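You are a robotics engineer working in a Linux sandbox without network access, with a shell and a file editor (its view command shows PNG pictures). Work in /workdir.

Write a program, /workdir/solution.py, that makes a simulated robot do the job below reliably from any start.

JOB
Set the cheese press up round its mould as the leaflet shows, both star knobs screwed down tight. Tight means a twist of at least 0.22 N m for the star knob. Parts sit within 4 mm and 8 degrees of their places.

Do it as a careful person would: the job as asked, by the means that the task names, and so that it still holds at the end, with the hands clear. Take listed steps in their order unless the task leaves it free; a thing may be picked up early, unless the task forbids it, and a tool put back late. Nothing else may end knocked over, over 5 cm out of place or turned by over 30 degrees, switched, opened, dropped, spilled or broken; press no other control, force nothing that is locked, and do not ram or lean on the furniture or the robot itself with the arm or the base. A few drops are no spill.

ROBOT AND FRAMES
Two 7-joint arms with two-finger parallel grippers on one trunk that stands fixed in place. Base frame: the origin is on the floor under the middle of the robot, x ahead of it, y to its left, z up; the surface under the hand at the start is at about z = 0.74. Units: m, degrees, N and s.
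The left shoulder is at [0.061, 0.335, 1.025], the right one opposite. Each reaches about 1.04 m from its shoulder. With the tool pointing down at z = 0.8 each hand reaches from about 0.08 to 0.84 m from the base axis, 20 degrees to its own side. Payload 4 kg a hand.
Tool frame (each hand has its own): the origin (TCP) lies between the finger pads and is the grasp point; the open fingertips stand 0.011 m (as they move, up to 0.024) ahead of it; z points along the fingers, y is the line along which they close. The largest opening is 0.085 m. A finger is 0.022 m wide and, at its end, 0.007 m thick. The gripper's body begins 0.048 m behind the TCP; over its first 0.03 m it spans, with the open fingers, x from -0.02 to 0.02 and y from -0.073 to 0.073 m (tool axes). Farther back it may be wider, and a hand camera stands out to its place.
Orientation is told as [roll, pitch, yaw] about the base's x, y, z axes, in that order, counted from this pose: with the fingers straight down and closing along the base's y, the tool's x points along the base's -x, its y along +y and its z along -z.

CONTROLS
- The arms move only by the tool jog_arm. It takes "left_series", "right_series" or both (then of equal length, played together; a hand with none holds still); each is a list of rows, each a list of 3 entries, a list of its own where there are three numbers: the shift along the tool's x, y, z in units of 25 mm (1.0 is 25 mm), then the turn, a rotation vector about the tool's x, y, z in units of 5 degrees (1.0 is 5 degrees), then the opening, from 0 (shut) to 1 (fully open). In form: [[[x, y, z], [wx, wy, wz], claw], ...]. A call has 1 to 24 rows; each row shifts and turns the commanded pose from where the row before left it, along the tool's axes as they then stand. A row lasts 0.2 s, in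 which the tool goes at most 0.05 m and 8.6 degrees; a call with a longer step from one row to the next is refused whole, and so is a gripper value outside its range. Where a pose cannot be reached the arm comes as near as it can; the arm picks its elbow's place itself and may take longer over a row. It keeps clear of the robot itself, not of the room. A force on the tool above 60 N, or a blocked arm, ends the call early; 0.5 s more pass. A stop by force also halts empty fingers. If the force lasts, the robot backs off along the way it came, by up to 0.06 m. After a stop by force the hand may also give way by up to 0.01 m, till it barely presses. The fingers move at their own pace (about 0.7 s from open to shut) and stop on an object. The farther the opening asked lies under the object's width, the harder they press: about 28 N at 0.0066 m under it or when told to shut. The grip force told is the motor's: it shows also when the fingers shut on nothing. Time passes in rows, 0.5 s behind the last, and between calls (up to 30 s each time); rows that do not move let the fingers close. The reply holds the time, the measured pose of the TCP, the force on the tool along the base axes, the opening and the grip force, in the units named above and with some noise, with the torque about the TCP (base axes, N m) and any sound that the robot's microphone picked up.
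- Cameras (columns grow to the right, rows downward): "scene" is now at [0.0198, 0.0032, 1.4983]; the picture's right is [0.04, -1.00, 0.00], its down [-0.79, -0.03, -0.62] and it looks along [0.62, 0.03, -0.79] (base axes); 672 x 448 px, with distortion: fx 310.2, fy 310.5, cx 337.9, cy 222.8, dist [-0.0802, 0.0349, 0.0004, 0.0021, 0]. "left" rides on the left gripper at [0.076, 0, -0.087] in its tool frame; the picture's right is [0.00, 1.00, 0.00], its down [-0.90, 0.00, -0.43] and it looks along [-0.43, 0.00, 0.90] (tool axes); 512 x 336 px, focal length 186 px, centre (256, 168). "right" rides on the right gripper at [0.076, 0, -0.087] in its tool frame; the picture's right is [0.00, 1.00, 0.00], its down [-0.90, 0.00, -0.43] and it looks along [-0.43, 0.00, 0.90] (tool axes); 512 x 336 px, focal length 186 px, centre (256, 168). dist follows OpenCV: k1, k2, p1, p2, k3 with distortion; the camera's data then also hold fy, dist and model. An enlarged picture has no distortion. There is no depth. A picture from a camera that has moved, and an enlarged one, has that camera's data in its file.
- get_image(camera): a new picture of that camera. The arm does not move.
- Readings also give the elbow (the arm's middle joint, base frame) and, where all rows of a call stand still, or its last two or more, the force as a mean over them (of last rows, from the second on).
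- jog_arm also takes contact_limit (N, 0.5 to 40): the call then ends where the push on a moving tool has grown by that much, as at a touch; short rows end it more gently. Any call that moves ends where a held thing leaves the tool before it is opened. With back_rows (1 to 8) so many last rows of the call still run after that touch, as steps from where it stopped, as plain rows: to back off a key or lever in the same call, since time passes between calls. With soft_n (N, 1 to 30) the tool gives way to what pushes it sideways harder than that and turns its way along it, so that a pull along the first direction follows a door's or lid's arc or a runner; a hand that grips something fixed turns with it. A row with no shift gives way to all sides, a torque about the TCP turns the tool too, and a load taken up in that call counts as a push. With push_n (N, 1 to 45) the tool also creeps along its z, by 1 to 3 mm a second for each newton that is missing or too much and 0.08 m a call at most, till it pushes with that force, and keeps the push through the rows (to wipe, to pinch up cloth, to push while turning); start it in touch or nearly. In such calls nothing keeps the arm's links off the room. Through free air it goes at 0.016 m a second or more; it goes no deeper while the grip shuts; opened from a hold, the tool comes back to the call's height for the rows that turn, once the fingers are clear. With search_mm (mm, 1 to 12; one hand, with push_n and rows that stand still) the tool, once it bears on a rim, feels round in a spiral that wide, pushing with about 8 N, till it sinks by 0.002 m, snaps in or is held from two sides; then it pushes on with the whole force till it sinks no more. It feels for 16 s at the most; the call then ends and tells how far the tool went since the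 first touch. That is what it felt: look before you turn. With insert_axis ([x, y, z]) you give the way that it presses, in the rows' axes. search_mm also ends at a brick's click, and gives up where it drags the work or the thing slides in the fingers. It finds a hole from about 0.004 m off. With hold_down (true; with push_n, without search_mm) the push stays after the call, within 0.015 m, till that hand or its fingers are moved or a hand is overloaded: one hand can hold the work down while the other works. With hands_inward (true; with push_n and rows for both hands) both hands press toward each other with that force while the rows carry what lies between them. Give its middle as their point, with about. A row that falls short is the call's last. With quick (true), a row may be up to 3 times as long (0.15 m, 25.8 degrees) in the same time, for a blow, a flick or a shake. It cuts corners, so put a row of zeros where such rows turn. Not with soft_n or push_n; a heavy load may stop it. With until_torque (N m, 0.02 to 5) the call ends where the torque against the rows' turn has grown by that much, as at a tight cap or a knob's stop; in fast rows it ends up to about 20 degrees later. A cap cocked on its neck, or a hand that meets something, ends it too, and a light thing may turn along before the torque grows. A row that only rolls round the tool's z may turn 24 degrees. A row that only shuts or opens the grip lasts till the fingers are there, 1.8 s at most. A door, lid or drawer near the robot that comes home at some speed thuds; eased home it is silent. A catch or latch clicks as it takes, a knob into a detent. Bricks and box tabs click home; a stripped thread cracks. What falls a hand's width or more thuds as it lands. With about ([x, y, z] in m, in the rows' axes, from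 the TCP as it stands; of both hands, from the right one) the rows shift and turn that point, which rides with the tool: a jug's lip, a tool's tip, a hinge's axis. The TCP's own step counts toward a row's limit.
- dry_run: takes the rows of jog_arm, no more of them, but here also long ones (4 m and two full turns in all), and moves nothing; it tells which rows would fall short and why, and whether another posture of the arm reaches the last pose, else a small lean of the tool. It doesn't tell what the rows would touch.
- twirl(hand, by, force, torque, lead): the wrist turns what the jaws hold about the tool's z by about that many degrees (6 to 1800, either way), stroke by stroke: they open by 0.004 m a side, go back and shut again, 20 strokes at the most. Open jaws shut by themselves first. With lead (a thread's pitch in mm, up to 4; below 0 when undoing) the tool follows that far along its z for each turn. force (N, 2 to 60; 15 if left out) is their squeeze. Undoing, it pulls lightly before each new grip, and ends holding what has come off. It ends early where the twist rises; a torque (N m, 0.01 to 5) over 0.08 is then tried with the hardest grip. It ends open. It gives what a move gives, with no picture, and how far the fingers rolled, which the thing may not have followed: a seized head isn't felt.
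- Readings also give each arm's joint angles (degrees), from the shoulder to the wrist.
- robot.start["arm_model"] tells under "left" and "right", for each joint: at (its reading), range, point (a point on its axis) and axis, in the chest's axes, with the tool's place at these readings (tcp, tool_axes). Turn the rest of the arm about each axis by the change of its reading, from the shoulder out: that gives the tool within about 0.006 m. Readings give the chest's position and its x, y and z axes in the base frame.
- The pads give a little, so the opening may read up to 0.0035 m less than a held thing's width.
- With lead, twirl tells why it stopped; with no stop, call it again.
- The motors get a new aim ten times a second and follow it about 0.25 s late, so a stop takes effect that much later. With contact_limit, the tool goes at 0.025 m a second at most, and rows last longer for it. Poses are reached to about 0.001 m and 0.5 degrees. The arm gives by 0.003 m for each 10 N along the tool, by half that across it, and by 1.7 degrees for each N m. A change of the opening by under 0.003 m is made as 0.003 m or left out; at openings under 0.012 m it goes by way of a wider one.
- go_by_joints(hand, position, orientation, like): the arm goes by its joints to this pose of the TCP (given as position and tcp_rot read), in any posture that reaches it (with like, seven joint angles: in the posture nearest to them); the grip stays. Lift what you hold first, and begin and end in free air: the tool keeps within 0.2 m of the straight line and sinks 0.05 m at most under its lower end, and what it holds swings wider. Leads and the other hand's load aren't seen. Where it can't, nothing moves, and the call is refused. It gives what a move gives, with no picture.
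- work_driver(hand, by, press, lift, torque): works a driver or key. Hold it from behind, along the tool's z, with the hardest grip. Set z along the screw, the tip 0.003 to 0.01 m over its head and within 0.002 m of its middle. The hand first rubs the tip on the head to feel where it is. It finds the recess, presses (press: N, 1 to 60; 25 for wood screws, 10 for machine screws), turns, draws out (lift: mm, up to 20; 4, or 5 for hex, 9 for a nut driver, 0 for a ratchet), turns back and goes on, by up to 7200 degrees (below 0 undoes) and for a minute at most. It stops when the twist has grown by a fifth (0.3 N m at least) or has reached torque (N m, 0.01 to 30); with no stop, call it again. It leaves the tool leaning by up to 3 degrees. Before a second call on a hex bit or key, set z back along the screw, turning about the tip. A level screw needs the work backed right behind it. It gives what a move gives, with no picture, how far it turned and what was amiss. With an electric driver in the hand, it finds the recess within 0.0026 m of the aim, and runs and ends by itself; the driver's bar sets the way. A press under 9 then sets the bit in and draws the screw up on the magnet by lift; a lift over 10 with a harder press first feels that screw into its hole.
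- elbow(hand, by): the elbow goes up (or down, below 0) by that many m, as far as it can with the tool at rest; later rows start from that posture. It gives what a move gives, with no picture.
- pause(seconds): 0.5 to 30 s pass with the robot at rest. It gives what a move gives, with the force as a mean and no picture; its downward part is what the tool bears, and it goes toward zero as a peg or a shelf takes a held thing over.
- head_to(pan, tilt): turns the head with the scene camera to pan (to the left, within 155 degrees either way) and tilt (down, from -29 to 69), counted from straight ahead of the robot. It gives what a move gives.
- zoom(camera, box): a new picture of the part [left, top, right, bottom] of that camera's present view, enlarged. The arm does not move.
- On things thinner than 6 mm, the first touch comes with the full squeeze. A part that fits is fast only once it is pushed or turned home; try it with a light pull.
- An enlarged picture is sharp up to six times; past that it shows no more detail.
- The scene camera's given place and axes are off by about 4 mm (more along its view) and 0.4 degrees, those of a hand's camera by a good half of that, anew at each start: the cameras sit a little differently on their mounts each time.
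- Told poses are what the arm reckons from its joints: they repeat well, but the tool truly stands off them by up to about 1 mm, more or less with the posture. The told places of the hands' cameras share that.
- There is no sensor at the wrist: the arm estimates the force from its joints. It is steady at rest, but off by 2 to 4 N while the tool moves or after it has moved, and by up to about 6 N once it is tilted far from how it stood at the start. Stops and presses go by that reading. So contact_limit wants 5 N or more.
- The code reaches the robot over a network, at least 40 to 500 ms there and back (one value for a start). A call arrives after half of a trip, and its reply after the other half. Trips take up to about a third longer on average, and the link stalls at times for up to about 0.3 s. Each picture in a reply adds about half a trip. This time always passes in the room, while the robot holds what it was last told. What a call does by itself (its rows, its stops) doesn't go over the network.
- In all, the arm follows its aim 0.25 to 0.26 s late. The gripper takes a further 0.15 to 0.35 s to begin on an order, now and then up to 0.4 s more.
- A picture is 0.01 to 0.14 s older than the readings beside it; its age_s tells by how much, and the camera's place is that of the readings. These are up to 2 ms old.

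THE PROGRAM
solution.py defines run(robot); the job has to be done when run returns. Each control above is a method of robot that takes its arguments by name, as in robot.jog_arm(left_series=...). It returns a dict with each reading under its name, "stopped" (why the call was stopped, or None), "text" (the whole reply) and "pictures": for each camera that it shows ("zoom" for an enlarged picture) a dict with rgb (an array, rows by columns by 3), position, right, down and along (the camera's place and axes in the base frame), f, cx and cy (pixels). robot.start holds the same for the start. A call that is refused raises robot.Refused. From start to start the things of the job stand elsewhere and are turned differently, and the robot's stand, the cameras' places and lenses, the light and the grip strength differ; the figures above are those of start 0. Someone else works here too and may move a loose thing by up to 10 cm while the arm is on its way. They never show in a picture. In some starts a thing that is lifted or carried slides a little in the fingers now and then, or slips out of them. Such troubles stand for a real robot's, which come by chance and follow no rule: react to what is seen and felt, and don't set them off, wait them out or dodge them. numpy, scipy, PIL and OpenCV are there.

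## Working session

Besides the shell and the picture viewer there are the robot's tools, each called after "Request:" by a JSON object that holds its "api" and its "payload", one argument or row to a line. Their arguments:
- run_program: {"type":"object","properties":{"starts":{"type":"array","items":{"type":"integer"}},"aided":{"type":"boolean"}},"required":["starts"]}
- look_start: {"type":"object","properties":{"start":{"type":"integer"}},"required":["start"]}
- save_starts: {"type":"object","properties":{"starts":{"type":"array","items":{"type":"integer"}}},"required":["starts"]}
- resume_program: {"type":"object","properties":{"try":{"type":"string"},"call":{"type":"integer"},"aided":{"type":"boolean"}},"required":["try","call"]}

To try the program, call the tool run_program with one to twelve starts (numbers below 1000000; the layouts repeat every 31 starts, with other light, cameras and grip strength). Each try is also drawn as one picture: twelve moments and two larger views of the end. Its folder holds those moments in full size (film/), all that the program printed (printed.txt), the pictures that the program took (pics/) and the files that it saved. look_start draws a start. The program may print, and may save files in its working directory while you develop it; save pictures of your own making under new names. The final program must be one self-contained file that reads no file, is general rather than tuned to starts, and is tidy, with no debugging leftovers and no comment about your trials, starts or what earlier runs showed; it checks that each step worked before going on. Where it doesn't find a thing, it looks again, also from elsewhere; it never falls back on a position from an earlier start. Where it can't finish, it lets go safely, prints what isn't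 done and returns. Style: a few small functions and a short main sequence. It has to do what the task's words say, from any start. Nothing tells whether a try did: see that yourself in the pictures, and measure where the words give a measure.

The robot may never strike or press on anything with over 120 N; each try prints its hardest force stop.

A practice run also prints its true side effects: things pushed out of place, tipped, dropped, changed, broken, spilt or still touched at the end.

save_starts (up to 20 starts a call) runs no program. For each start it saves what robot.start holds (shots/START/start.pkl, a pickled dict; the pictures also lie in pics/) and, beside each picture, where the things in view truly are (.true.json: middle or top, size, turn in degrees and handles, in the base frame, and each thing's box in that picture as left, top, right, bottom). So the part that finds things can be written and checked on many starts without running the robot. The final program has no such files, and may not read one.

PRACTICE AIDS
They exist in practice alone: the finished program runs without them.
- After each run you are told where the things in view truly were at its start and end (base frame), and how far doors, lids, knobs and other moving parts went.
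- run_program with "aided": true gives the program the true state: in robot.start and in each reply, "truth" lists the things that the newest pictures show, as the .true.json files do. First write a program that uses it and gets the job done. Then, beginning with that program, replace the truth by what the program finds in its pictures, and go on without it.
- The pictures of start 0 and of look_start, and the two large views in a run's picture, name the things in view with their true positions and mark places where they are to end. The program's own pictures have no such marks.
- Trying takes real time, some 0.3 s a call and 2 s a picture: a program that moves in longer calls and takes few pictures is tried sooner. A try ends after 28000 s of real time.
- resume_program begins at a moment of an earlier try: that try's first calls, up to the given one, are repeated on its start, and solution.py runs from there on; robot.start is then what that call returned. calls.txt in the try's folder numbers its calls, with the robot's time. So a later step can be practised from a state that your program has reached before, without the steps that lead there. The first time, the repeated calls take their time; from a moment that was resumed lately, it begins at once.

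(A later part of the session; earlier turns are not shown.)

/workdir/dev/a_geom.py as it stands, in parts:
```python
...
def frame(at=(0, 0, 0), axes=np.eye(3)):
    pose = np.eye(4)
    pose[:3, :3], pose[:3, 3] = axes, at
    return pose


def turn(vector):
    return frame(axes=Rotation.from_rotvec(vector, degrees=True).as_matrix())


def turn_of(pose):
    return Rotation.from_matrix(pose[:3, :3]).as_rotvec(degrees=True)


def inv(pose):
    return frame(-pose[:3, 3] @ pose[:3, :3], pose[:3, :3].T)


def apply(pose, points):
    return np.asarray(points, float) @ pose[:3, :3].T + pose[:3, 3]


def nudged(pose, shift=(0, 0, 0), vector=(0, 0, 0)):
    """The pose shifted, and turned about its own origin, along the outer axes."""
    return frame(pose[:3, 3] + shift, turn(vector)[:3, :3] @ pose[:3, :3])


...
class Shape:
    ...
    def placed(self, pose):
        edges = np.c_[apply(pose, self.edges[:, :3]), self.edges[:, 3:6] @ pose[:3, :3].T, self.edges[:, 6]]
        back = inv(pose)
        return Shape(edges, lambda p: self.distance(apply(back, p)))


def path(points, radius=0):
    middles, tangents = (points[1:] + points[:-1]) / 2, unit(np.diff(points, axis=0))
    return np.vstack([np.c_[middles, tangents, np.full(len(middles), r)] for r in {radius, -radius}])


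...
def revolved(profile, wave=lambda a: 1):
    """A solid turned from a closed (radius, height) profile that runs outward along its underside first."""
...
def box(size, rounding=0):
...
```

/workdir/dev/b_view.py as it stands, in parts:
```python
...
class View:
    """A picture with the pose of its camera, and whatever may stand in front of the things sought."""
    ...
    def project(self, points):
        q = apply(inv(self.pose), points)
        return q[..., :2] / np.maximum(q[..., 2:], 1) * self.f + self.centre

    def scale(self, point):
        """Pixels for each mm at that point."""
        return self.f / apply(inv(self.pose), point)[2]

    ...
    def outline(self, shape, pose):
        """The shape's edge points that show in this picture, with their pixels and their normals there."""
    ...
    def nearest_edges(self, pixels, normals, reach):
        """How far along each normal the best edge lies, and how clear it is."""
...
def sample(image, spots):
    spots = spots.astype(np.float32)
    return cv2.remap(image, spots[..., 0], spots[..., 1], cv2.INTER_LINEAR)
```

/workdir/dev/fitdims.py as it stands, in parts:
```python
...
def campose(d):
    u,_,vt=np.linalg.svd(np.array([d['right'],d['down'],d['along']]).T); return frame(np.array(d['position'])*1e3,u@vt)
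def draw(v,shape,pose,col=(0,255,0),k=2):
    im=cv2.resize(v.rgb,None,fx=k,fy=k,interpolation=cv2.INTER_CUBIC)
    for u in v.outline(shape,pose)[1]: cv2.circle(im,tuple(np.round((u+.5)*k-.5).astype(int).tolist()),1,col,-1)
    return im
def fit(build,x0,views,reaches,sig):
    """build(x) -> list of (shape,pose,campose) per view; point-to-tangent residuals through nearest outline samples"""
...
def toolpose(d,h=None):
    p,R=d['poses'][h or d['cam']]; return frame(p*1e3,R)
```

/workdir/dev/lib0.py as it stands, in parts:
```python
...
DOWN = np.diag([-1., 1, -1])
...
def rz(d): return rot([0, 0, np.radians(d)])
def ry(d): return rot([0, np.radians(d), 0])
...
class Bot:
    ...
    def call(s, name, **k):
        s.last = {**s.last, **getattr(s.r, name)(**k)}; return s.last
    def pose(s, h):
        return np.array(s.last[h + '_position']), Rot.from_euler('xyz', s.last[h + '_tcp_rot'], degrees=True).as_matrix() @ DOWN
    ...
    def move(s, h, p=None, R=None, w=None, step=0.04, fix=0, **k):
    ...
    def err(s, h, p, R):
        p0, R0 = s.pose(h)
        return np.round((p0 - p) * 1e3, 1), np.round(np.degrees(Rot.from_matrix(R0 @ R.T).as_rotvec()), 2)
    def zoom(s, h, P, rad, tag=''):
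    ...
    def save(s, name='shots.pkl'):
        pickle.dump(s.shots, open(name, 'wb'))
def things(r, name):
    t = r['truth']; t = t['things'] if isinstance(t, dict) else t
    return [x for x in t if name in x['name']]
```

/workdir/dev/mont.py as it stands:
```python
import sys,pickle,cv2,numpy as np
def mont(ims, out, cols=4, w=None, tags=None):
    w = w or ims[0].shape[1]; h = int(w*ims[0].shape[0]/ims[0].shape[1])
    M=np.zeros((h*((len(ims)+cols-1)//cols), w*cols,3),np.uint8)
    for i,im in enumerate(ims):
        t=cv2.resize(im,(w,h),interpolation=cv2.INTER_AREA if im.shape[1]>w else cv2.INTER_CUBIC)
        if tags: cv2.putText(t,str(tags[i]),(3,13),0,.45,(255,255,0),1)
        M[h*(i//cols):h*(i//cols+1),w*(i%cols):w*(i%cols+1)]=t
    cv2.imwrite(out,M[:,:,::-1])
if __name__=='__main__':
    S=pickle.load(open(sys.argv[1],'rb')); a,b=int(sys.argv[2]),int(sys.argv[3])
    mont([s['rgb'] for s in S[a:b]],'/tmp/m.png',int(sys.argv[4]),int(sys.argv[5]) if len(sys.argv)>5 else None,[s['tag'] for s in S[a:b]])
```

View /tmp/m.png

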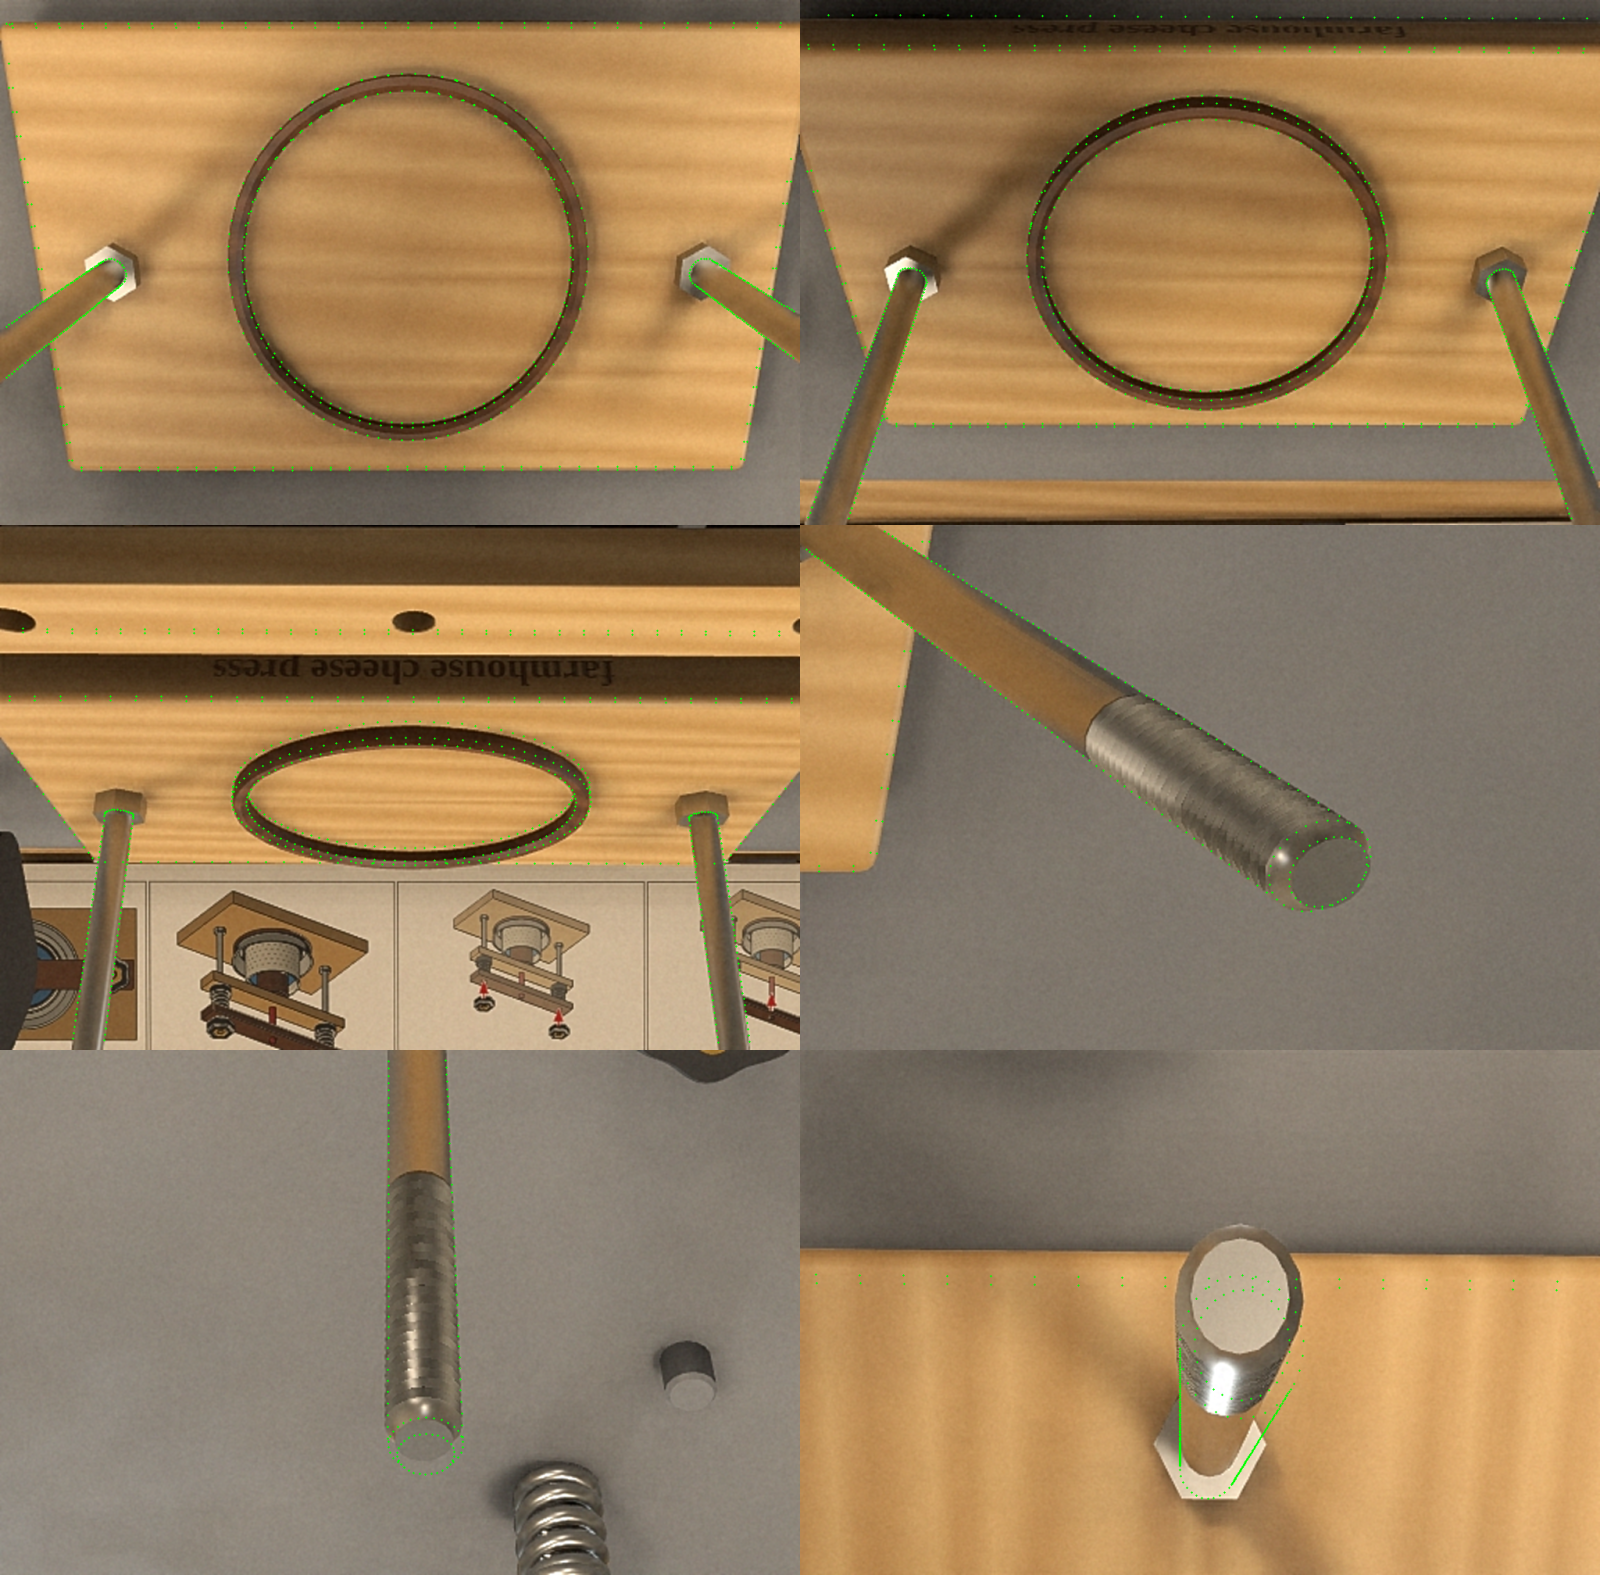

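```bash
cd /workdir; cat > /tmp/a.py <<'EOF'
exec(open('/workdir/dev/fitdims.py').read())
np.set_printoptions(precision=2,suppress=True,linewidth=160)
S={s['tag']:s for f in ('runs/004_start0/shots.pkl','runs/005_start0/shots.pkl') for s in pickle.load(open(f,'rb'))}
for t in ['base0','rodL0','rodR0','base2','rodL2','base3','rodL3','rodR3']:
    d=S[t]; c=inv(toolpose(d))@campose(d); print(t,d['f'],d['cx'],d['cy'],d['age_s'],d['position'],c[:3,3],turn_of(c))
import sys; sys.path.insert(0,'dev'); from mont import mont
mont([S[t]['rgb'] for t in ('rodR0','rodR2')],'/tmp/m.png',2)
def base(t,ri,ro,rh,a,rr,rt,rd):
    s=box((210,124,t),rd).placed(frame((0,0,t/2)))+revolved([(ri,t),(ro,t),(ro,rh),(ri,rh)])
    for k in (-1,1): s=s+revolved([(0,t+6),(rr,t+6),(rr,166.8),(rt,168),(0,168)]).placed(frame((k*a,0,0)))
    return s
for tags in (['base0','rodL0','rodR0'],['base1'],['base2','rodL2','rodR2'],['base3','rodL3','rodR3']):
    views=[View(S[t],campose(S[t])) for t in tags]
    def build(x):
        sh=base(*x[10:]); po=frame(np.array([635,-10,750])+x[6:9])@turn(Z*(90+x[9]))
        return [(sh,po,toolpose(S[t])@nudged(inv(toolpose(S[t]))@campose(S[t]),x[:3],x[3:6])) for t in tags]
    x0=[3.3,-2.3,2.5,0,0,0, 0,0,0,0, 18,46.5,50,23,82,4,3,2]
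    x,sd,rms,w=fit(build,x0,views,[4,4,3,3,2,2,1.5,1,1,.7,.5,.5],[3]*3+[.5]*3+[.01]*4+[.1]*8)
    print(tags,x,round(rms,2),round(w,2))
EOF
time python3 /tmp/a.py
```

```text
base0 609.3 256.0 331.4 0.045 [ 0.59 -0.01  1.05] [ 74.75  -0.1  -87.37] [-19.91 -19.99  88.45]
rodL0 1114.1 -352.7 280.2 0.032 [ 0.59 -0.01  1.05] [ 74.65   0.2  -87.87] [-19.93 -20.05  88.41]
rodR0 1114.1 864.7 280.2 0.042 [ 0.59 -0.01  1.05] [ 74.45   0.4  -87.87] [-19.92 -20.05  88.39]
base2 709.8 257.0 66.5 0.028 [ 0.34 -0.01  0.89] [ 73.96  -0.48 -87.2 ] [-19.87 -20.    88.38]
rodL2 1114.1 -103.7 -559.2 0.038 [ 0.34 -0.01  0.89] [ 73.88  -0.48 -87.15] [-19.89 -19.96  88.41]
base3 623.4 258.5 299.9 0.022 [ 0.64 -0.08  1.05] [ 75.72  -1.11 -88.14] [-19.98 -19.95  88.41]
rodL3 1114.1 261.7 -256.2 0.032 [ 0.64 -0.08  1.05] [ 75.82  -1.01 -88.24] [-19.96 -19.97  88.44]
rodR3 1114.1 254.5 861.6 0.022 [ 0.64 -0.08  1.05] [ 75.82  -0.91 -88.34] [-19.94 -19.97  88.46]
['base0', 'rodL0', 'rodR0'] [ 3.02 -3.41  4.43 -0.31 -0.16 -0.08 -0.    0.    0.   -0.   18.07 46.47 50.2  23.07 82.01  3.88  3.01  1.96] 0.37 0.53
['base1'] [ 4.71 -2.87  5.47 -0.23 -0.27  0.01  0.    0.    0.    0.   18.01 46.41 49.92 22.96 82.2   3.82  3.    2.03] 0.24 0.58
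['base2', 'rodL2', 'rodR2'] [ 3.94 -2.6   2.41 -0.27 -0.02  0.19  0.    0.    0.    0.   18.06 46.51 49.99 23.01 82.18  3.75  3.    2.07] 0.44 0.26
['base3', 'rodL3', 'rodR3'] [-0.96 -0.44  0.92  0.38  1.02 -0.07  0.   -0.   -0.    0.   17.97 46.44 50.12 22.99 81.91  4.04  3.28  2.01] 0.65 0.25
real	0m19.078s
user	0m18.796s
sys	0m0.436s
```

```bash
cd /workdir; cat > /tmp/a.py <<'EOF'
exec(open('/workdir/dev/fitdims.py').read())
np.set_printoptions(precision=2,suppress=True,linewidth=160)
a=np.radians(25.4)
M=frame((76,0,-87),np.array([[0,1,0],[-np.cos(a),0,-np.sin(a)],[-np.sin(a),0,np.cos(a)]]).T)
for f in ('runs/004_start0/shots.pkl','runs/005_start0/shots.pkl'):
  for d in pickle.load(open(f,'rb'))[::2]:
    T=toolpose(d); N=T@M; C=campose(d); e=C[:3,3]-N[:3,3]; r=turn_of(C@inv(N))
    print('%-12s %-5s'%(d['tag'],d['cam']),'base',e,r,' tool',e@T[:3,:3],r@T[:3,:3])
for s in range(12):
    st=pickle.load(open(f'shots/{s}/start.pkl','rb')); o=[]
    for h in ('left','right'):
        T=frame(np.array(st[h+'_position'])*1e3,Rotation.from_euler('xyz',st[h+'_tcp_rot'],degrees=True).as_matrix()@np.diag([-1,1,-1])); N=T@M; C=campose(st['pictures'][h])
        o+=[C[:3,3]-N[:3,3],turn_of(C@inv(N)),st['pictures'][h]['f'], st['pictures'][h].get('dist','')]
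    print(s,*o)
EOF
python3 /tmp/a.py
```

```text
tray_-20     left  base [1.57 0.12 0.98] [-0.04 -0.06 -0.07]  tool [-1.14  0.12 -1.46] [ 0.02 -0.06  0.08]
tray_30      left  base [ 1.55 -0.08  0.94] [-0.02 -0.03 -0.04]  tool [-1.81 -0.09 -0.03] [ 0.04 -0.03  0.02]
cup_0        left  base [ 1.7  -0.11  1.3 ] [-0.08 -0.07 -0.05]  tool [-1.7  -0.11 -1.3 ] [ 0.08 -0.07  0.05]
spring_-20   left  base [ 1.57 -0.25  0.58] [-0.07  0.    0.01]  tool [-1.28 -0.25 -1.09] [0.07 0.   0.02]
spring_30    left  base [ 1.45 -0.17  1.37] [-0.05  0.01  0.03]  tool [-1.94 -0.16 -0.46] [ 0.03  0.01 -0.05]
knob_0       left  base [1.94 0.12 1.13] [-0.09  0.    0.  ]  tool [-1.92 -0.02 -1.18] [0.09 0.01 0.  ]
pusher_10    left  base [ 1.95 -0.31  1.12] [-0.07 -0.02  0.  ]  tool [-2.12 -0.29 -0.77] [ 0.06 -0.02 -0.02]
mould_-20    right base [ 0.84 -0.5  -1.38] [-0.04 -0.04 -0.06]  tool [-1.15 -0.51  1.14] [ 0.03 -0.05  0.06]
mould_30     right base [ 0.89 -0.49 -1.23] [-0.08 -0.06  0.01]  tool [-0.16 -0.49  1.5 ] [ 0.07 -0.06 -0.05]
follower_0   right base [ 0.94  0.01 -1.1 ] [-0.06 -0.04 -0.06]  tool [-0.95  0.01  1.09] [ 0.06 -0.03  0.06]
pin_-20      right base [ 1.07 -0.56 -1.22] [-0.02 -0.07 -0.01]  tool [-1.42 -0.56  0.78] [ 0.02 -0.07  0.02]
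pin_30       right base [ 0.91 -0.21 -1.07] [-0.09 -0.06 -0.03]  tool [-0.25 -0.21  1.38] [ 0.1  -0.06 -0.02]
base0        left  base [ 1.25 -0.1   0.37] [-0.04 -0.04 -0.08]  tool [-1.25 -0.1  -0.37] [ 0.04 -0.04  0.08]
rodR0        left  base [1.55 0.4  0.87] [-0.08 -0.09 -0.02]  tool [-1.55  0.4  -0.87] [ 0.08 -0.09  0.02]
rodL1        left  base [ 1.77 -0.29  0.89] [0.02 0.04 0.04]  tool [-1.96 -0.3  -0.23] [-0.04  0.04 -0.03]
base2        left  base [ 1.56 -0.47  1.34] [-0.06 -0.02 -0.06]  tool [-2.04 -0.48 -0.2 ] [ 0.08 -0.02  0.02]
rodR2        left  base [ 1.76 -0.47  1.34] [-0.    0.01 -0.04]  tool [-2.21 -0.47 -0.09] [0.02 0.01 0.03]
rodL3        left  base [1.02 0.19 1.24] [ 0.05  0.01 -0.06]  tool [-0.18 -1.01 -1.24] [-0.01 -0.05  0.06]
pale0        left  base [1.34 0.09 0.9 ] [-0.01 -0.02 -0.07]  tool [-1.34  0.08 -0.91] [ 0.01 -0.02  0.07]
paleE0       left  base [1.24 0.39 0.9 ] [-0.05 -0.12 -0.06]  tool [-1.24  0.38 -0.91] [ 0.05 -0.12  0.06]
paleM1       left  base [ 1.95 -0.02  1.07] [-0.02 -0.08 -0.07]  tool [-2.22 -0.01 -0.15] [ 0.05 -0.08  0.06]
dark         left  base [ 1.96 -0.13  1.  ] [-0.12 -0.04  0.  ]  tool [-1.96 -0.12 -0.99] [ 0.12 -0.04 -0.01]
darkE        left  base [1.96 0.17 0.7 ] [-0.15 -0.03 -0.  ]  tool [-1.96  0.18 -0.69] [ 0.15 -0.03  0.  ]
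fingers0.028 left  base [ 1.69 -0.17  0.94] [-0.04 -0.03  0.03]  tool [-1.69 -0.17 -0.94] [ 0.04 -0.03 -0.03]
side         right base [ 0.58 -0.51 -1.39] [-0.14 -0.04 -0.07]  tool [-1.47 -0.11  0.59] [ 0.01 -0.15  0.06]
front        right base [ 0.72 -0.53 -1.34] [-0.13  0.05 -0.05]  tool [-1.53 -0.    0.51] [ 0.07 -0.09  0.09]
0 [1.8 0.  1. ] [-0.11 -0.    0.02] 185.7  [ 0.75 -0.37 -1.07] [-0.04 -0.02 -0.07] 185.7 
1 [0.6 1.3 1.3] [ 0.03  0.05 -0.03] 185.7  [ 0.8  0.5 -1. ] [ 0.03  0.05 -0.02] 185.7 
2 [2.  1.  0.9] [ 0.12 -0.06 -0.01] 185.7  [ 0.85  0.2  -1.37] [ 0.15 -0.04  0.01] 185.7 
3 [ 0.2 -1.   0.9] [-0.02 -0.15  0.01] 185.7  [ 0.05 -0.37 -0.77] [ 0.01 -0.1   0.06] 185.7 
4 [-0.8  -0.27  0.6 ] [-0.05 -0.15 -0.  ] 185.7  [-0.3  0.2 -0.9] [-0.07 -0.16 -0.02] 185.7 
5 [1.6 0.  0.8] [-0.02 -0.05 -0.06] 185.7  [ 0.9 -0.4 -1. ] [-0.02 -0.07 -0.05] 185.7 
6 [ 1.25 -1.15  1.23] [ 0.13 -0.06 -0.04] 185.7  [ 0.2 -0.5 -1.3] [ 0.1  -0.04 -0.02] 185.7 
7 [1.75 0.73 1.23] [-0.03 -0.03 -0.15] 185.7  [ 1.1  -0.23 -1.2 ] [ 0.03 -0.06 -0.03] 185.7 
8 [0.1 1.6 1.2] [-0.01 -0.14  0.  ] 185.7  [ 0.75  0.65 -1.37] [ 0.03 -0.15 -0.1 ] 185.7 
9 [-1.5   1.25  0.5 ] [ 0.06 -0.15  0.1 ] 185.7  [ 0.45  0.55 -1.27] [ 0.06 -0.16  0.1 ] 185.7 
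10 [ 1.6 -1.3  1.3] [-0.02 -0.03 -0.03] 185.7  [ 0.65 -0.75 -1.07] [ 0.01 -0.01  0.01] 185.7 
11 [ 0.  -1.5  0.8] [ 0.06 -0.14 -0.04] 185.7  [-0.1  -0.43 -1.  ] [ 0.05 -0.17 -0.  ] 185.7 
```

```bash
cd /workdir
cat > dev/e3.py <<'EOF'
def run(robot):
    b = Bot(robot); b.scene = robot.start['pictures']['scene']
    base = things(robot.start, 'press base')[0]; B = np.array([*base['centre'][:2], .77])
    like = [-40, 35, -35, 95, 20, 60, 90]
    for h, s in (('left', 1), ('right', -1)):
        p = b.pose(h)[0]; b.move(h, [p[0], p[1], 1.08])
        for sg in (1,):
            try:
                r = b.call('go_by_joints', hand=h, position=[.3, s * .6, 1.05], orientation=[0, 0, s * 90], like=like)
                print(h, r['stopped'], r[h + '_joint angles'], r[h + '_elbow'], r['time_s'])
            except robot.Refused as e: print('refused', e)
    r = b.call('get_image', camera='scene'); print(list(getattr(robot, 'get_image')(camera='left').keys()))
    for h, s in (('left', 1), ('right', -1)):
        for k, (yaw, lean, z) in enumerate([(90, 0, .97), (20, 0, .97), (20, 25, .96), (90, -20, .97), (160, 0, .97), (160, -20, .97), (55, 0, 1.02)]):
            R = rz(s * yaw) @ ry(-lean) @ DOWN
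            p = np.array([B[0] - .03, B[1] + s * .02, z])
            r = b.move(h, p, R)
            e = [b.err(h, p, R)[0].tolist()]
            for i in range(4 if k < 2 else 1):
                b.call('pause', seconds=.5); e.append(b.err(h, p, R)[0].tolist())
            print(h, yaw, lean, e, r[h + '_joint angles'])
            b.zoom(h, B + [0, 0, .03], .13, f'{h}{k}')
            if k in (0, 3):
                b.zoom(h, B, .06, f'{h}{k}ring')
        b.move(h, [B[0] - .05, s * .3, .95], rz(s * 90) @ DOWN)
        p, R = b.pose(h)
        for sy in (-1, 1): b.zoom(h, p + R @ [0, sy * .045, 0], .025, f'{h}finger{sy}')
        b.move(h, w=0); b.call('pause', seconds=.5)
        b.zoom(h, p + R @ [0, 0, .012], .025, f'{h}shut')
        b.move(h, [.3, s * .6, 1.05], rz(s * 90) @ DOWN, w=.085)
    b.save()
EOF
cat dev/lib0.py dev/e3.py > solution.py
```

```text
(no output)
```

Request:
{"api": "run_program", "payload": {
  "starts": [0,10],
  "aided": true
}}

```text
start 0: the program ran to its end; ended at 109 s after 78 calls; force stops 0; side effects: none; picture: runs/006_start0/film.png
truly, at the start (base frame, m): cheese press base middle [0.635, -0.01, 0.834], turned -90.0 degrees; whey tray middle [0.466, 0.377, 0.76], turned -50.0 degrees; filled cheese mould middle [0.68, -0.195, 0.775], turned -90.0 degrees; blue follower disc middle [0.698, -0.375, 0.766], turned -165.0 degrees; pusher block middle [0.777, 0.307, 0.757], turned -40.0 degrees; pale pressure bar middle [0.533, -0.01, 0.765], turned -90.0 degrees; red gauge pin middle [0.59, -0.2, 0.782], turned -90.0 degrees; spring cup middle [0.481, 0.211, 0.755], turned -147.0 degrees; steel spring middle [0.598, 0.289, 0.765], turned 6.0 degrees; spring cup middle [0.471, -0.164, 0.755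], turned 101.0 degrees; steel spring middle [0.629, -0.386, 0.765], turned -93.0 degrees; dark top bar middle [0.43, -0.087, 0.752], turned -95.0 degrees; star knob middle [0.575, 0.132, 0.759], turned 117.0 degrees; star knob middle [0.533, -0.411, 0.751], turned 110.0 degrees; grey parts board middle [0.595, -0.01, 0.752], turned -90.0 degrees; cheese press leaflet middle [0.871, -0.014, 0.873], turned -89.0 degrees
truly, at the end (base frame, m): cheese press base middle [0.635, -0.01, 0.834], turned -90.0 degrees; whey tray middle [0.466, 0.377, 0.76], turned -50.0 degrees; filled cheese mould middle [0.68, -0.195, 0.775], turned -90.0 degrees; blue follower disc middle [0.698, -0.375, 0.766], turned -165.0 degrees; pusher block middle [0.777, 0.307, 0.757], turned -40.0 degrees; pale pressure bar middle [0.533, -0.01, 0.765], turned -90.0 degrees; red gauge pin middle [0.59, -0.2, 0.782], turned -90.0 degrees; spring cup middle [0.481, 0.211, 0.755], turned -147.0 degrees; steel spring middle [0.598, 0.289, 0.765], turned 6.0 degrees; spring cup middle [0.471, -0.164, 0.755], turned 101.0 degrees; steel spring middle [0.629, -0.386, 0.765], turned -93.0 degrees; dark top bar middle [0.43, -0.087, 0.752], turned -95.0 degrees; star knob middle [0.575, 0.132, 0.759], turned 117.0 degrees; star knob middle [0.533, -0.411, 0.751], turned 110.0 degrees
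left None [-80.1, 10.7, -37.6, 96.4, 6.7, 75.1, 131.1] [0.0659, 0.4041, 1.4391] 5.7
right None [-79.8, 10.5, -37.0, 96.4, 6.4, 75.0, 131.3] [0.0658, -0.4029, 1.439] 21.3
['stopped', 'text', 'taken', 'truth', 'pictures']
left 90 0 [[-1.2, 0.3, 0.2], [-1.4, 0.2, -0.3], [-1.4, 0.2, -0.3], [-1.4, 0.2, -0.3], [-1.4, 0.2, -0.3]] [18.1, 53.7, -39.0, 43.5, 30.3, 90.1, 46.5]
left 20 0 [[-0.2, -1.1, -0.4], [-0.2, -1.0, -0.4], [-0.2, -1.0, -0.4], [-0.2, -1.0, -0.4], [-0.2, -1.0, -0.4]] [15.9, 55.8, -48.8, 43.5, 38.6, 91.8, 112.6]
left 20 25 [[-0.8, -0.2, 1.1], [-0.8, -0.3, 1.3]] [19.8, 45.3, -42.3, 71.1, 55.6, 71.8, 91.5]
left 90 -20 [[0.0, -0.2, -0.6], [0.0, -0.1, -1.1]] [1.3, 49.6, -47.9, 61.6, 19.4, 68.6, 51.0]
left 160 0 [[0.5, 0.6, 0.3], [0.4, 0.5, 0.2]] [23.0, 51.1, -21.6, 43.5, 16.5, 87.7, -17.5]
left 160 -20 [[-0.8, 0.0, -0.3], [-0.8, 0.0, -0.2]] [16.9, 37.0, -28.1, 76.5, 28.5, 53.1, -31.4]
left 55 0 [[0.5, 0.2, -0.2], [0.4, 0.2, -0.2]] [18.8, 54.7, -47.3, 33.9, 37.3, 99.8, 81.6]
right 90 0 [[-3.3, 0.6, -0.1], [-3.3, 0.6, -0.4], [-3.3, 0.6, -0.4], [-3.3, 0.6, -0.4], [-3.3, 0.6, -0.4]] [15.3, 51.5, -38.7, 48.3, 29.1, 87.5, 47.3]
right 20 0 [[0.1, 1.2, -0.1], [0.3, 1.3, -0.9], [0.3, 1.3, -0.9], [0.2, 1.3, -0.9], [0.3, 1.3, -0.9]] [12.7, 55.1, -51.2, 46.6, 39.9, 91.2, 112.6]
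right 20 25 [[-0.2, -0.2, 0.8], [-0.4, 0.0, 0.3]] [17.3, 43.9, -42.7, 74.3, 55.8, 70.3, 91.1]
right 90 -20 [[0.4, -0.6, 0.0], [0.3, -0.6, -0.2]] [-1.3, 48.9, -48.3, 63.1, 18.7, 68.6, 53.2]
right 160 0 [[-0.1, 0.3, 0.5], [-0.1, 0.1, 0.6]] [21.2, 49.4, -21.4, 46.9, 16.2, 86.3, -16.7]
right 160 -20 [[-0.3, 1.1, -0.6], [-0.2, 1.1, -0.3]] [14.3, 35.9, -28.4, 78.7, 27.5, 51.9, -29.4]
right 55 0 [[-0.5, -0.7, 0.3], [-0.5, -0.7, 0.2]] [14.8, 53.1, -50.4, 39.2, 38.7, 97.9, 81.0]

start 10: the program ran to its end; ended at 129 s after 78 calls; force stops 0; side effects: none; picture: runs/006_start10/film.png
truly, at the start (base frame, m): cheese press base middle [0.585, -0.11, 0.834], turned -90.0 degrees; whey tray middle [0.62, 0.075, 0.76], turned -90.0 degrees; filled cheese mould middle [0.63, -0.295, 0.775], turned -90.0 degrees; blue follower disc middle [0.601, -0.399, 0.766], turned -26.0 degrees; pusher block middle [0.644, 0.269, 0.767], turned -75.0 degrees; pale pressure bar middle [0.483, -0.11, 0.765], turned -90.0 degrees; red gauge pin middle [0.54, -0.3, 0.782], turned -90.0 degrees; spring cup middle [0.541, -0.259, 0.755], turned 173.0 degrees; steel spring middle [0.489, 0.12, 0.765], turned 50.0 degrees; spring cup middle [0.407, -0.26, 0.755], turned 15.0 degrees; steel spring middle [0.64, -0.478, 0.765], turned 56.0 degrees; dark top bar middle [0.43, -0.11, 0.764], turned -90.0 degrees; star knob middle [0.423, 0.129, 0.759], turned -174.0 degrees; star knob middle [0.549, -0.48, 0.759], turned 46.0 degrees; grey parts board middle [0.545, -0.11, 0.752], turned -90.0 degrees; cheese press leaflet middle [0.823, -0.132, 0.873], turned -88.0 degrees
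truly, at the end (base frame, m): cheese press base middle [0.585, -0.11, 0.834], turned -90.0 degrees; whey tray middle [0.62, 0.075, 0.76], turned -90.0 degrees; filled cheese mould middle [0.63, -0.295, 0.775], turned -90.0 degrees; blue follower disc middle [0.601, -0.399, 0.766], turned -26.0 degrees; pusher block middle [0.644, 0.269, 0.767], turned -75.0 degrees; pale pressure bar middle [0.483, -0.11, 0.765], turned -90.0 degrees; red gauge pin middle [0.54, -0.3, 0.782], turned -90.0 degrees; spring cup middle [0.541, -0.259, 0.755], turned 173.0 degrees; steel spring middle [0.489, 0.12, 0.765], turned 50.0 degrees; spring cup middle [0.407, -0.26, 0.755], turned 15.0 degrees; steel spring middle [0.64, -0.478, 0.765], turned 56.0 degrees; dark top bar middle [0.43, -0.11, 0.764], turned -90.0 degrees; star knob middle [0.423, 0.129, 0.759], turned -174.0 degrees; star knob middle [0.549, -0.48, 0.759], turned 46.0 degrees
left None [-81.0, 10.9, -38.8, 96.3, 6.9, 75.2, 130.8] [0.0649, 0.4059, 1.4391] 6.5
right None [-79.0, 10.4, -36.3, 96.6, 6.4, 74.9, 131.8] [0.067, -0.4021, 1.4391] 17.4
['stopped', 'text', 'taken', 'truth', 'pictures']
left 90 0 [[-1.8, -0.7, -2.5], [-2.6, -0.8, -2.3], [-2.6, -0.8, -2.4], [-2.6, -0.8, -2.4], [-2.6, -0.8, -2.4]] [30.3, 57.0, -38.9, 36.3, 31.8, 93.3, 38.0]
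left 20 0 [[0.4, -0.5, -0.2], [0.7, -0.4, 0.7], [0.7, -0.4, 0.6], [0.7, -0.4, 0.6], [0.7, -0.4, 0.6]] [28.2, 58.9, -49.4, 35.8, 40.7, 95.2, 105.3]
left 20 25 [[0.4, 0.6, 0.2], [0.1, 0.4, -0.2]] [34.3, 49.8, -39.6, 60.6, 55.2, 79.4, 86.3]
left 90 -20 [[-0.7, 0.5, 0.6], [-0.7, 0.5, 0.2]] [12.3, 49.4, -47.6, 61.6, 21.8, 66.0, 40.4]
left 160 0 [[0.0, -1.0, 0.4], [0.0, -0.8, 0.5]] [34.3, 54.6, -21.8, 36.1, 17.7, 91.4, -27.3]
left 160 -20 [[0.4, 0.0, 0.3], [0.3, 0.1, -0.5]] [31.8, 39.3, -23.4, 70.7, 28.7, 57.2, -40.7]
left 55 0 [[-0.9, -0.2, -0.3], [-0.7, 0.3, 0.5]] [32.5, 57.5, -42.7, 24.9, 35.7, 103.1, 75.5]
right 90 0 [[1.3, -1.4, 1.2], [1.3, -1.4, 1.3], [1.3, -1.4, 1.3], [1.3, -1.4, 1.3], [1.3, -1.4, 1.3]] [0.1, 40.0, -41.6, 72.5, 25.9, 76.6, 49.3]
right 20 0 [[0.6, 0.5, 0.7], [0.6, 0.4, 0.3], [0.6, 0.4, 0.3], [0.6, 0.4, 0.3], [0.6, 0.4, 0.3]] [-5.9, 45.6, -58.0, 72.3, 37.7, 81.2, 110.9]
right 20 25 [[-0.3, 0.2, -0.2], [-0.2, 0.3, -0.1]] [1.8, 34.3, -49.6, 95.0, 56.2, 62.7, 88.4]
right 90 -20 [[-0.2, -1.1, 0.2], [0.0, -0.9, 0.7]] [-18.6, 40.9, -52.9, 81.9, 14.9, 62.1, 59.9]
right 160 0 [[0.6, 1.2, -0.9], [0.6, 1.2, -0.9]] [8.9, 36.1, -23.8, 73.2, 14.4, 73.4, -12.4]
right 160 -20 [[-0.7, -0.5, 0.2], [-0.4, -0.3, 0.0]] [5.5, 23.7, -23.7, 97.2, 17.0, 42.3, -16.7]
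right 55 0 [[-0.6, 0.5, 0.8], [-0.6, 0.1, 0.6]] [-2.1, 40.3, -50.5, 66.2, 30.0, 85.9, 82.3]
```

```bash
ls /workdir/runs
```

```text
001_start0
003_start0
004_start0
005_start0
006_start0
006_start10
```

```bash
cd /workdir
cat > dev/c_fit.py <<'EOF'


# ---------------------------------------------------------------- fitting shapes to pictures

def edge_equations(shape, pose, view, reach):
    """Weighted rows that tie a shift and a turn of the pose to the edges seen within reach mm."""
    points, pixels, normals = view.outline(shape, pose)
    if len(points) == 0:
        return np.zeros((0, 6)), np.zeros(0)
    reach = max(reach * view.scale(points.mean(0)), 1.5)
    offset, clear = view.nearest_edges(pixels, normals, reach)
    depth = apply(inv(view.pose), points)[:, 2:]
    pull = np.c_[normals * view.f, -(normals * (pixels - view.centre)).sum(1)] / depth @ view.pose[:3, :3].T
    rows = np.c_[pull, np.radians(np.cross(points - pose[:3, 3], pull))]
    weight = np.sqrt(clear) / (1 + (2.5 * offset / reach) ** 2) / (reach / 1.5)
    return rows * weight[:, None], offset * weight


def refine(shape, pose, views, stiffness, reaches=(2.5, 1.5, 1, .7, .5, .4, .3)):
    """Pull the pose onto the edges; the 6x6 stiffness holds it back toward where it began."""
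    first = pose
    for reach in reaches:
        moved = np.r_[pose[:3, 3] - first[:3, 3], turn_of(pose @ inv(first))]
        rows, offsets = zip(*(edge_equations(shape, pose, view, reach) for view in views))
        step = np.linalg.lstsq(np.vstack([*rows, stiffness]), np.concatenate([*offsets, -stiffness @ moved]))[0]
        pose = nudged(pose, step[:3], step[3:])
    return pose


def stiff(shifts, turns, axes=np.eye(3)):
    """Stiffness for the given spreads of shift and turn along the given axes."""
    spreads = np.r_[np.ones(3) * shifts, np.ones(3) * turns]
    return np.kron(np.eye(2), axes.T) / spreads[:, None]


def agreement(shape, pose, views):
    """The share of the shape's visible edges that the pictures show."""
    hits = [np.zeros(8)]
    for view in views:
        points, pixels, normals = view.outline(shape, pose)
        if len(points):
            slack = max(.3 * view.scale(points.mean(0)), 1)
            offset, clear = view.nearest_edges(pixels, normals, slack)
            hits.append(clear * np.exp(-(offset / slack) ** 2))
    return np.concatenate(hits).mean()


def search(shape, guesses, views, shifts, blur):
    """For each guessed pose, its best shift out of those given; the best matches come first."""
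    fields, found = [], []
    for view in views:
        shrink = min(1, 1.2 / (blur * view.scale(guesses[0][:3, 3])))
        small = cv2.resize(view.lines, None, fx=shrink, fy=shrink, interpolation=cv2.INTER_AREA)
        fields.append((cv2.GaussianBlur(small, (0, 0), 1.2) / shrink, shrink))
    for pose in guesses:
        total, count = np.zeros(len(shifts)), 8
        for view, (lines, shrink) in zip(views, fields):
            points, pixels, normals = view.outline(shape, pose)
            if len(points) == 0:
                continue
            keep = slice(None, None, 1 + len(points) // 160)
            spots = (view.project(points[keep] + shifts[:, None]) + .5) * shrink - .5
            nx, ny = normals[keep].T
            match = (sample(lines, spots) * np.c_[nx * nx - ny * ny, 2 * nx * ny].astype(np.float32)).sum(2)
            total += np.clip(match, -.1, .3).mean(1) * len(points)
            count += len(points)
        found.append((total.max() / count, nudged(pose, shifts[total.argmax()])))
    return [pose for _, pose in sorted(found, key=lambda f: -f[0])]


def grid(reach, step, axes=np.eye(3)):
    steps = [np.arange(-(r // step), r // step + 1) * step for r in reach]
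    return np.array(list(product(*steps))) @ axes.T


def locate(shape, guesses, views, shifts, stiffness, blur=1.2, tries=5):
    """The pose near one of the guesses that suits the pictures best, and its agreement."""
    poses = [refine(shape, pose, views, stiffness) for pose in search(shape, guesses, views, shifts, blur)[:tries]]
    scores = [agreement(shape, pose, views) for pose in poses]
    return poses[np.argmax(scores)], max(scores)
EOF
cat > dev/t.py <<'EOF'
import pickle,sys,time
sys.path.insert(0,'/workdir/dev')
exec(open('/workdir/dev/fitdims.py').read()); exec(open('/workdir/dev/c_fit.py').read())
from mont import mont
np.set_printoptions(precision=2,suppress=True,linewidth=170)
MOUNT=frame((76,0,-87))@turn(-25.4*Y)@turn(90*Z)
EOF
cat > /tmp/a.py <<'EOF'
exec(open('/workdir/dev/t.py').read())
def base(t=18,ri=46.5,ro=50,rh=23,a=82,rr=3.95,rt=3,rd=2):
    s=box((210,124,t),rd).placed(frame((0,0,t/2)))+revolved([(ri,t),(ro,t),(ro,rh),(ri,rh)])
    for k in (-1,1): s=s+revolved([(0,t+6),(rr,t+6),(rr,166.8),(rt,168),(0,168)]).placed(frame((k*a,0,0)))
    return s
sh=base(); ims=[]
for st,B in ((0,(635,-10,750)),(10,(585,-110,750))):
  S={s['tag']:s for s in pickle.load(open(f'runs/006_start{st}/shots.pkl','rb'))}
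  P0=frame(B)@turn(90*Z)
  for h in ('left','right'):
    E=[];Ts=[];Cs=[];Vs=[]
    for k in range(7):
        d=S[f'{h}{k}']; T=toolpose(d); C=campose(d); E.append(np.r_[C[:3,3]-(T@MOUNT)[:3,3],turn_of(C@inv(T@MOUNT))])
    E=np.array(E); print(st,h,'offset',E.mean(0),E.std(0))
    for k in range(7):
        d=S[f'{h}{k}']; C=nudged(campose(d),-E.mean(0)[:3]); T=C@inv(MOUNT)
        v=View(d,C); t0=time.time()
        po,sc=locate(sh,[P0],[v],grid((8,8,8),2),stiff(5,1),blur=1.5); po=refine(sh,po,[v],stiff(5,1),(.7,.5,.5))
        print('  ',k,po[:3,3]-B,turn_of(po@inv(P0)),round(sc,2),round(time.time()-t0,2)); Ts.append(T); Cs.append(po); Vs.append(v)
        if k in (2,3) and h=='right': ims.append(draw(v,sh,po))
    def res(x,idx):
        return np.concatenate([np.r_[(D:=Ts[i]@nudged(MOUNT,x[:3],x[3:6])@inv(MOUNT)@inv(Ts[i])@Cs[i])[:3,3]+D[:3,2]*60-B-[0,0,60]-x[6:9],2*(turn_of(D@inv(P0))-[0,0,x[9]])] for i in idx]+[x[:6]/[10,10,10,1,1,1]])
    for idx in (range(7),(1,2,4),(0,1,2)):
        o=least_squares(res,np.zeros(10),args=(idx,)); print('  calib',o.x,'at tcp',apply(nudged(MOUNT,o.x[:3],o.x[3:6])@inv(MOUNT),[0,0,20])-[0,0,20])
        if len(idx)==7: print(o.fun[:-6].reshape(-1,6).T)
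mont(ims,'/tmp/m.png',2,800)
EOF
time python3 /tmp/a.py
```

```text
0 left offset [ 1.49  0.22  1.17 -0.01  0.05 -0.01] [0.27 0.2  0.09 0.05 0.04 0.03]
   0 [-2.46  0.24  4.11] [0.07 0.07 0.2 ] 0.68 0.15
   1 [0.05 1.49 3.34] [-0.39 -0.1  -0.15] 0.58 0.16
   2 [-1.55  1.65  5.05] [-0.07  0.21  0.09] 0.6 0.17
   3 [-2.12  1.45  2.46] [-0.12 -0.21  0.05] 0.63 0.15
   4 [-2.34 -2.31  3.51] [-0.08 -0.03 -0.  ] 0.62 0.16
   5 [-3.41 -2.02  2.29] [-0.03  0.04  0.  ] 0.64 0.16
   6 [-1.56  1.18  4.11] [-0.4  -0.14 -0.11] 0.67 0.15
  calib [ 1.94 -2.84  3.09 -0.11 -0.13 -0.12 -0.4  -0.7   0.73  0.12] at tcp [ 1.71 -2.48  2.92]
[[ 0.24 -0.17 -0.12  0.23  0.15 -0.06 -0.27]
 [-0.48  0.08  0.21  0.03  0.12 -0.02  0.06]
 [ 0.34 -0.31  0.97 -0.54 -0.22 -0.64  0.39]
 [ 0.39 -0.49  0.04  0.01 -0.27 -0.25 -0.46]
 [ 0.35 -0.37  0.21 -0.14  0.26  0.41 -0.25]
 [ 0.39 -0.32  0.24  0.   -0.01 -0.09 -0.23]]
  calib [ 1.85 -2.78  2.22 -0.11 -0.13 -0.08 -0.55 -0.56  1.74  0.07] at tcp [ 1.6  -2.46  2.05]
  calib [ 1.52 -2.9   2.28 -0.1  -0.11 -0.11 -0.26 -0.66  1.88  0.17] at tcp [ 1.31 -2.55  2.13]
0 right offset [ 0.69 -0.44 -1.19 -0.14  0.05 -0.03] [0.22 0.19 0.14 0.03 0.08 0.03]
   0 [2.66 0.38 3.17] [ 0.22 -0.28 -0.12] 0.61 0.15
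   1 [1.87 2.63 3.07] [ 0.21 -0.21  0.03] 0.52 0.16
   2 [1.16 2.83 3.33] [ 0.1  -0.55  0.04] 0.53 0.16
   3 [ 3.04 -1.01  1.62] [-0.2  -0.26 -0.08] 0.62 0.15
   4 [ 0.19 -1.7   2.59] [-0.1  -0.06  0.09] 0.6 0.16
   5 [-0.38 -1.96  1.88] [-0.06 -0.08 -0.05] 0.6 0.16
   6 [2.54 1.75 3.06] [ 0.18 -0.2  -0.16] 0.58 0.16
  calib [ 0.73 -1.18  2.19  0.23  0.03  0.04  0.18  0.76  0.46 -0.07] at tcp [ 0.78 -1.66  2.23]
[[-0.   -0.07 -0.08  0.36 -0.    0.07 -0.29]
 [ 0.2  -0.15 -0.1   0.02 -0.04 -0.05  0.12]
 [ 0.36  0.26  0.41 -0.79 -0.06 -0.37  0.21]
 [ 0.5   0.01 -0.12 -0.34  0.24  0.34  0.15]
 [-0.11 -0.21 -0.93 -0.08 -0.02 -0.06 -0.01]
 [-0.19  0.12 -0.05  0.05  0.24  0.1  -0.27]]
  calib [ 0.07 -1.32  1.79  0.21  0.18 -0.07  0.08  0.71  0.91  0.09] at tcp [ 0.4  -1.62  2.02]
  calib [ 0.2  -0.92  1.92  0.26  0.11 -0.03  0.3   0.79  0.98 -0.03] at tcp [ 0.41 -1.37  2.06]
10 left offset [ 1.07 -1.06  1.07  0.06  0.04 -0.  ] [0.23 0.17 0.14 0.04 0.09 0.03]
   0 [ 1.95 -3.47  2.78] [-0.02  0.21 -0.02] 0.59 0.15
   1 [-1.59 -3.82  1.81] [ 0.08 -0.16  0.1 ] 0.5 0.16
   2 [-1.91 -3.62  0.96] [ 0.02 -0.49 -0.14] 0.55 0.17
   3 [ 2.43 -2.45  1.57] [ 0.61 -0.12 -0.1 ] 0.59 0.14
   4 [3.21 1.03 1.92] [-0.1   0.02 -0.25] 0.5 0.17
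   5 [1.92 1.24 2.11] [-0.21  0.16 -0.25] 0.54 0.16
   6 [ 0.15 -4.28  2.42] [-0.1  -0.06 -0.1 ] 0.59 0.16
  calib [-3.01  2.64  1.19  0.02  0.11 -0.03 -0.41 -0.6   0.57 -0.08] at tcp [-2.82  2.64  1.33]
[[-0.01  0.17 -0.19  0.1   0.36 -0.22 -0.2 ]
 [-0.26  0.03  0.38 -0.54  0.18  0.27 -0.06]
 [ 0.94 -0.12  0.36 -1.19  0.09 -0.61  0.53]
 [-0.25  0.05 -0.09  1.   -0.25 -0.49 -0.39]
 [ 0.38 -0.13 -0.81 -0.26 -0.17  0.11 -0.03]
 [ 0.18  0.42 -0.08  0.02 -0.29 -0.28  0.02]]
  calib [-3.33  2.46  1.38 -0.03  0.16  0.   -0.23 -0.38  0.45 -0.1 ] at tcp [-3.04  2.5   1.59]
  calib [-3.33  2.16  1.56 -0.01  0.15 -0.   -0.06 -0.73  0.58 -0.02] at tcp [-3.05  2.17  1.76]
10 right offset [ 0.05 -0.84 -1.33 -0.06  0.03 -0.01] [0.32 0.1  0.18 0.05 0.06 0.03]
   0 [1.33 0.37 3.78] [ 0.09 -0.26 -0.04] 0.63 0.15
   1 [-0.07  1.51  4.33] [-0.03 -0.23 -0.2 ] 0.53 0.16
   2 [-1.13  2.25  4.88] [ 0.04 -0.08  0.05] 0.56 0.16
   3 [ 1.04 -0.81  2.81] [-0.14 -0.24 -0.05] 0.62 0.14
   4 [ 0.57 -2.    3.28] [-0.29 -0.13  0.04] 0.63 0.16
   5 [-0.32 -2.33  2.62] [-0.44 -0.14  0.01] 0.63 0.17
   6 [0.84 1.24 4.19] [-0.04 -0.21 -0.2 ] 0.55 0.16
  calib [-0.11 -0.74  2.08  0.24  0.01 -0.01 -0.72  0.07  1.59 -0.03] at tcp [-0.09 -1.17  2.09]
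[[ 0.02 -0.13 -0.16 -0.22  0.48  0.25 -0.24]
 [ 0.16 -0.17  0.2  -0.03 -0.15 -0.07  0.05]
 [-0.02  0.53  1.32 -0.89 -0.36 -0.93  0.36]
 [ 0.2  -0.5  -0.33 -0.26 -0.13 -0.46 -0.33]
 [-0.05 -0.28  0.01 -0.04 -0.12 -0.16 -0.02]
 [ 0.02 -0.3  -0.02  0.15  0.17  0.27 -0.3 ]]
  calib [-0.54 -1.12  1.8   0.18  0.07 -0.07 -0.68 -0.04  2.34  0.01] at tcp [-0.42 -1.37  1.89]
  calib [-0.1  -1.23  1.91  0.13  0.03 -0.06 -0.91  0.23  2.37 -0.02] at tcp [-0.04 -1.39  1.96]
real	0m6.710s
user	0m5.867s
sys	0m0.434s
```

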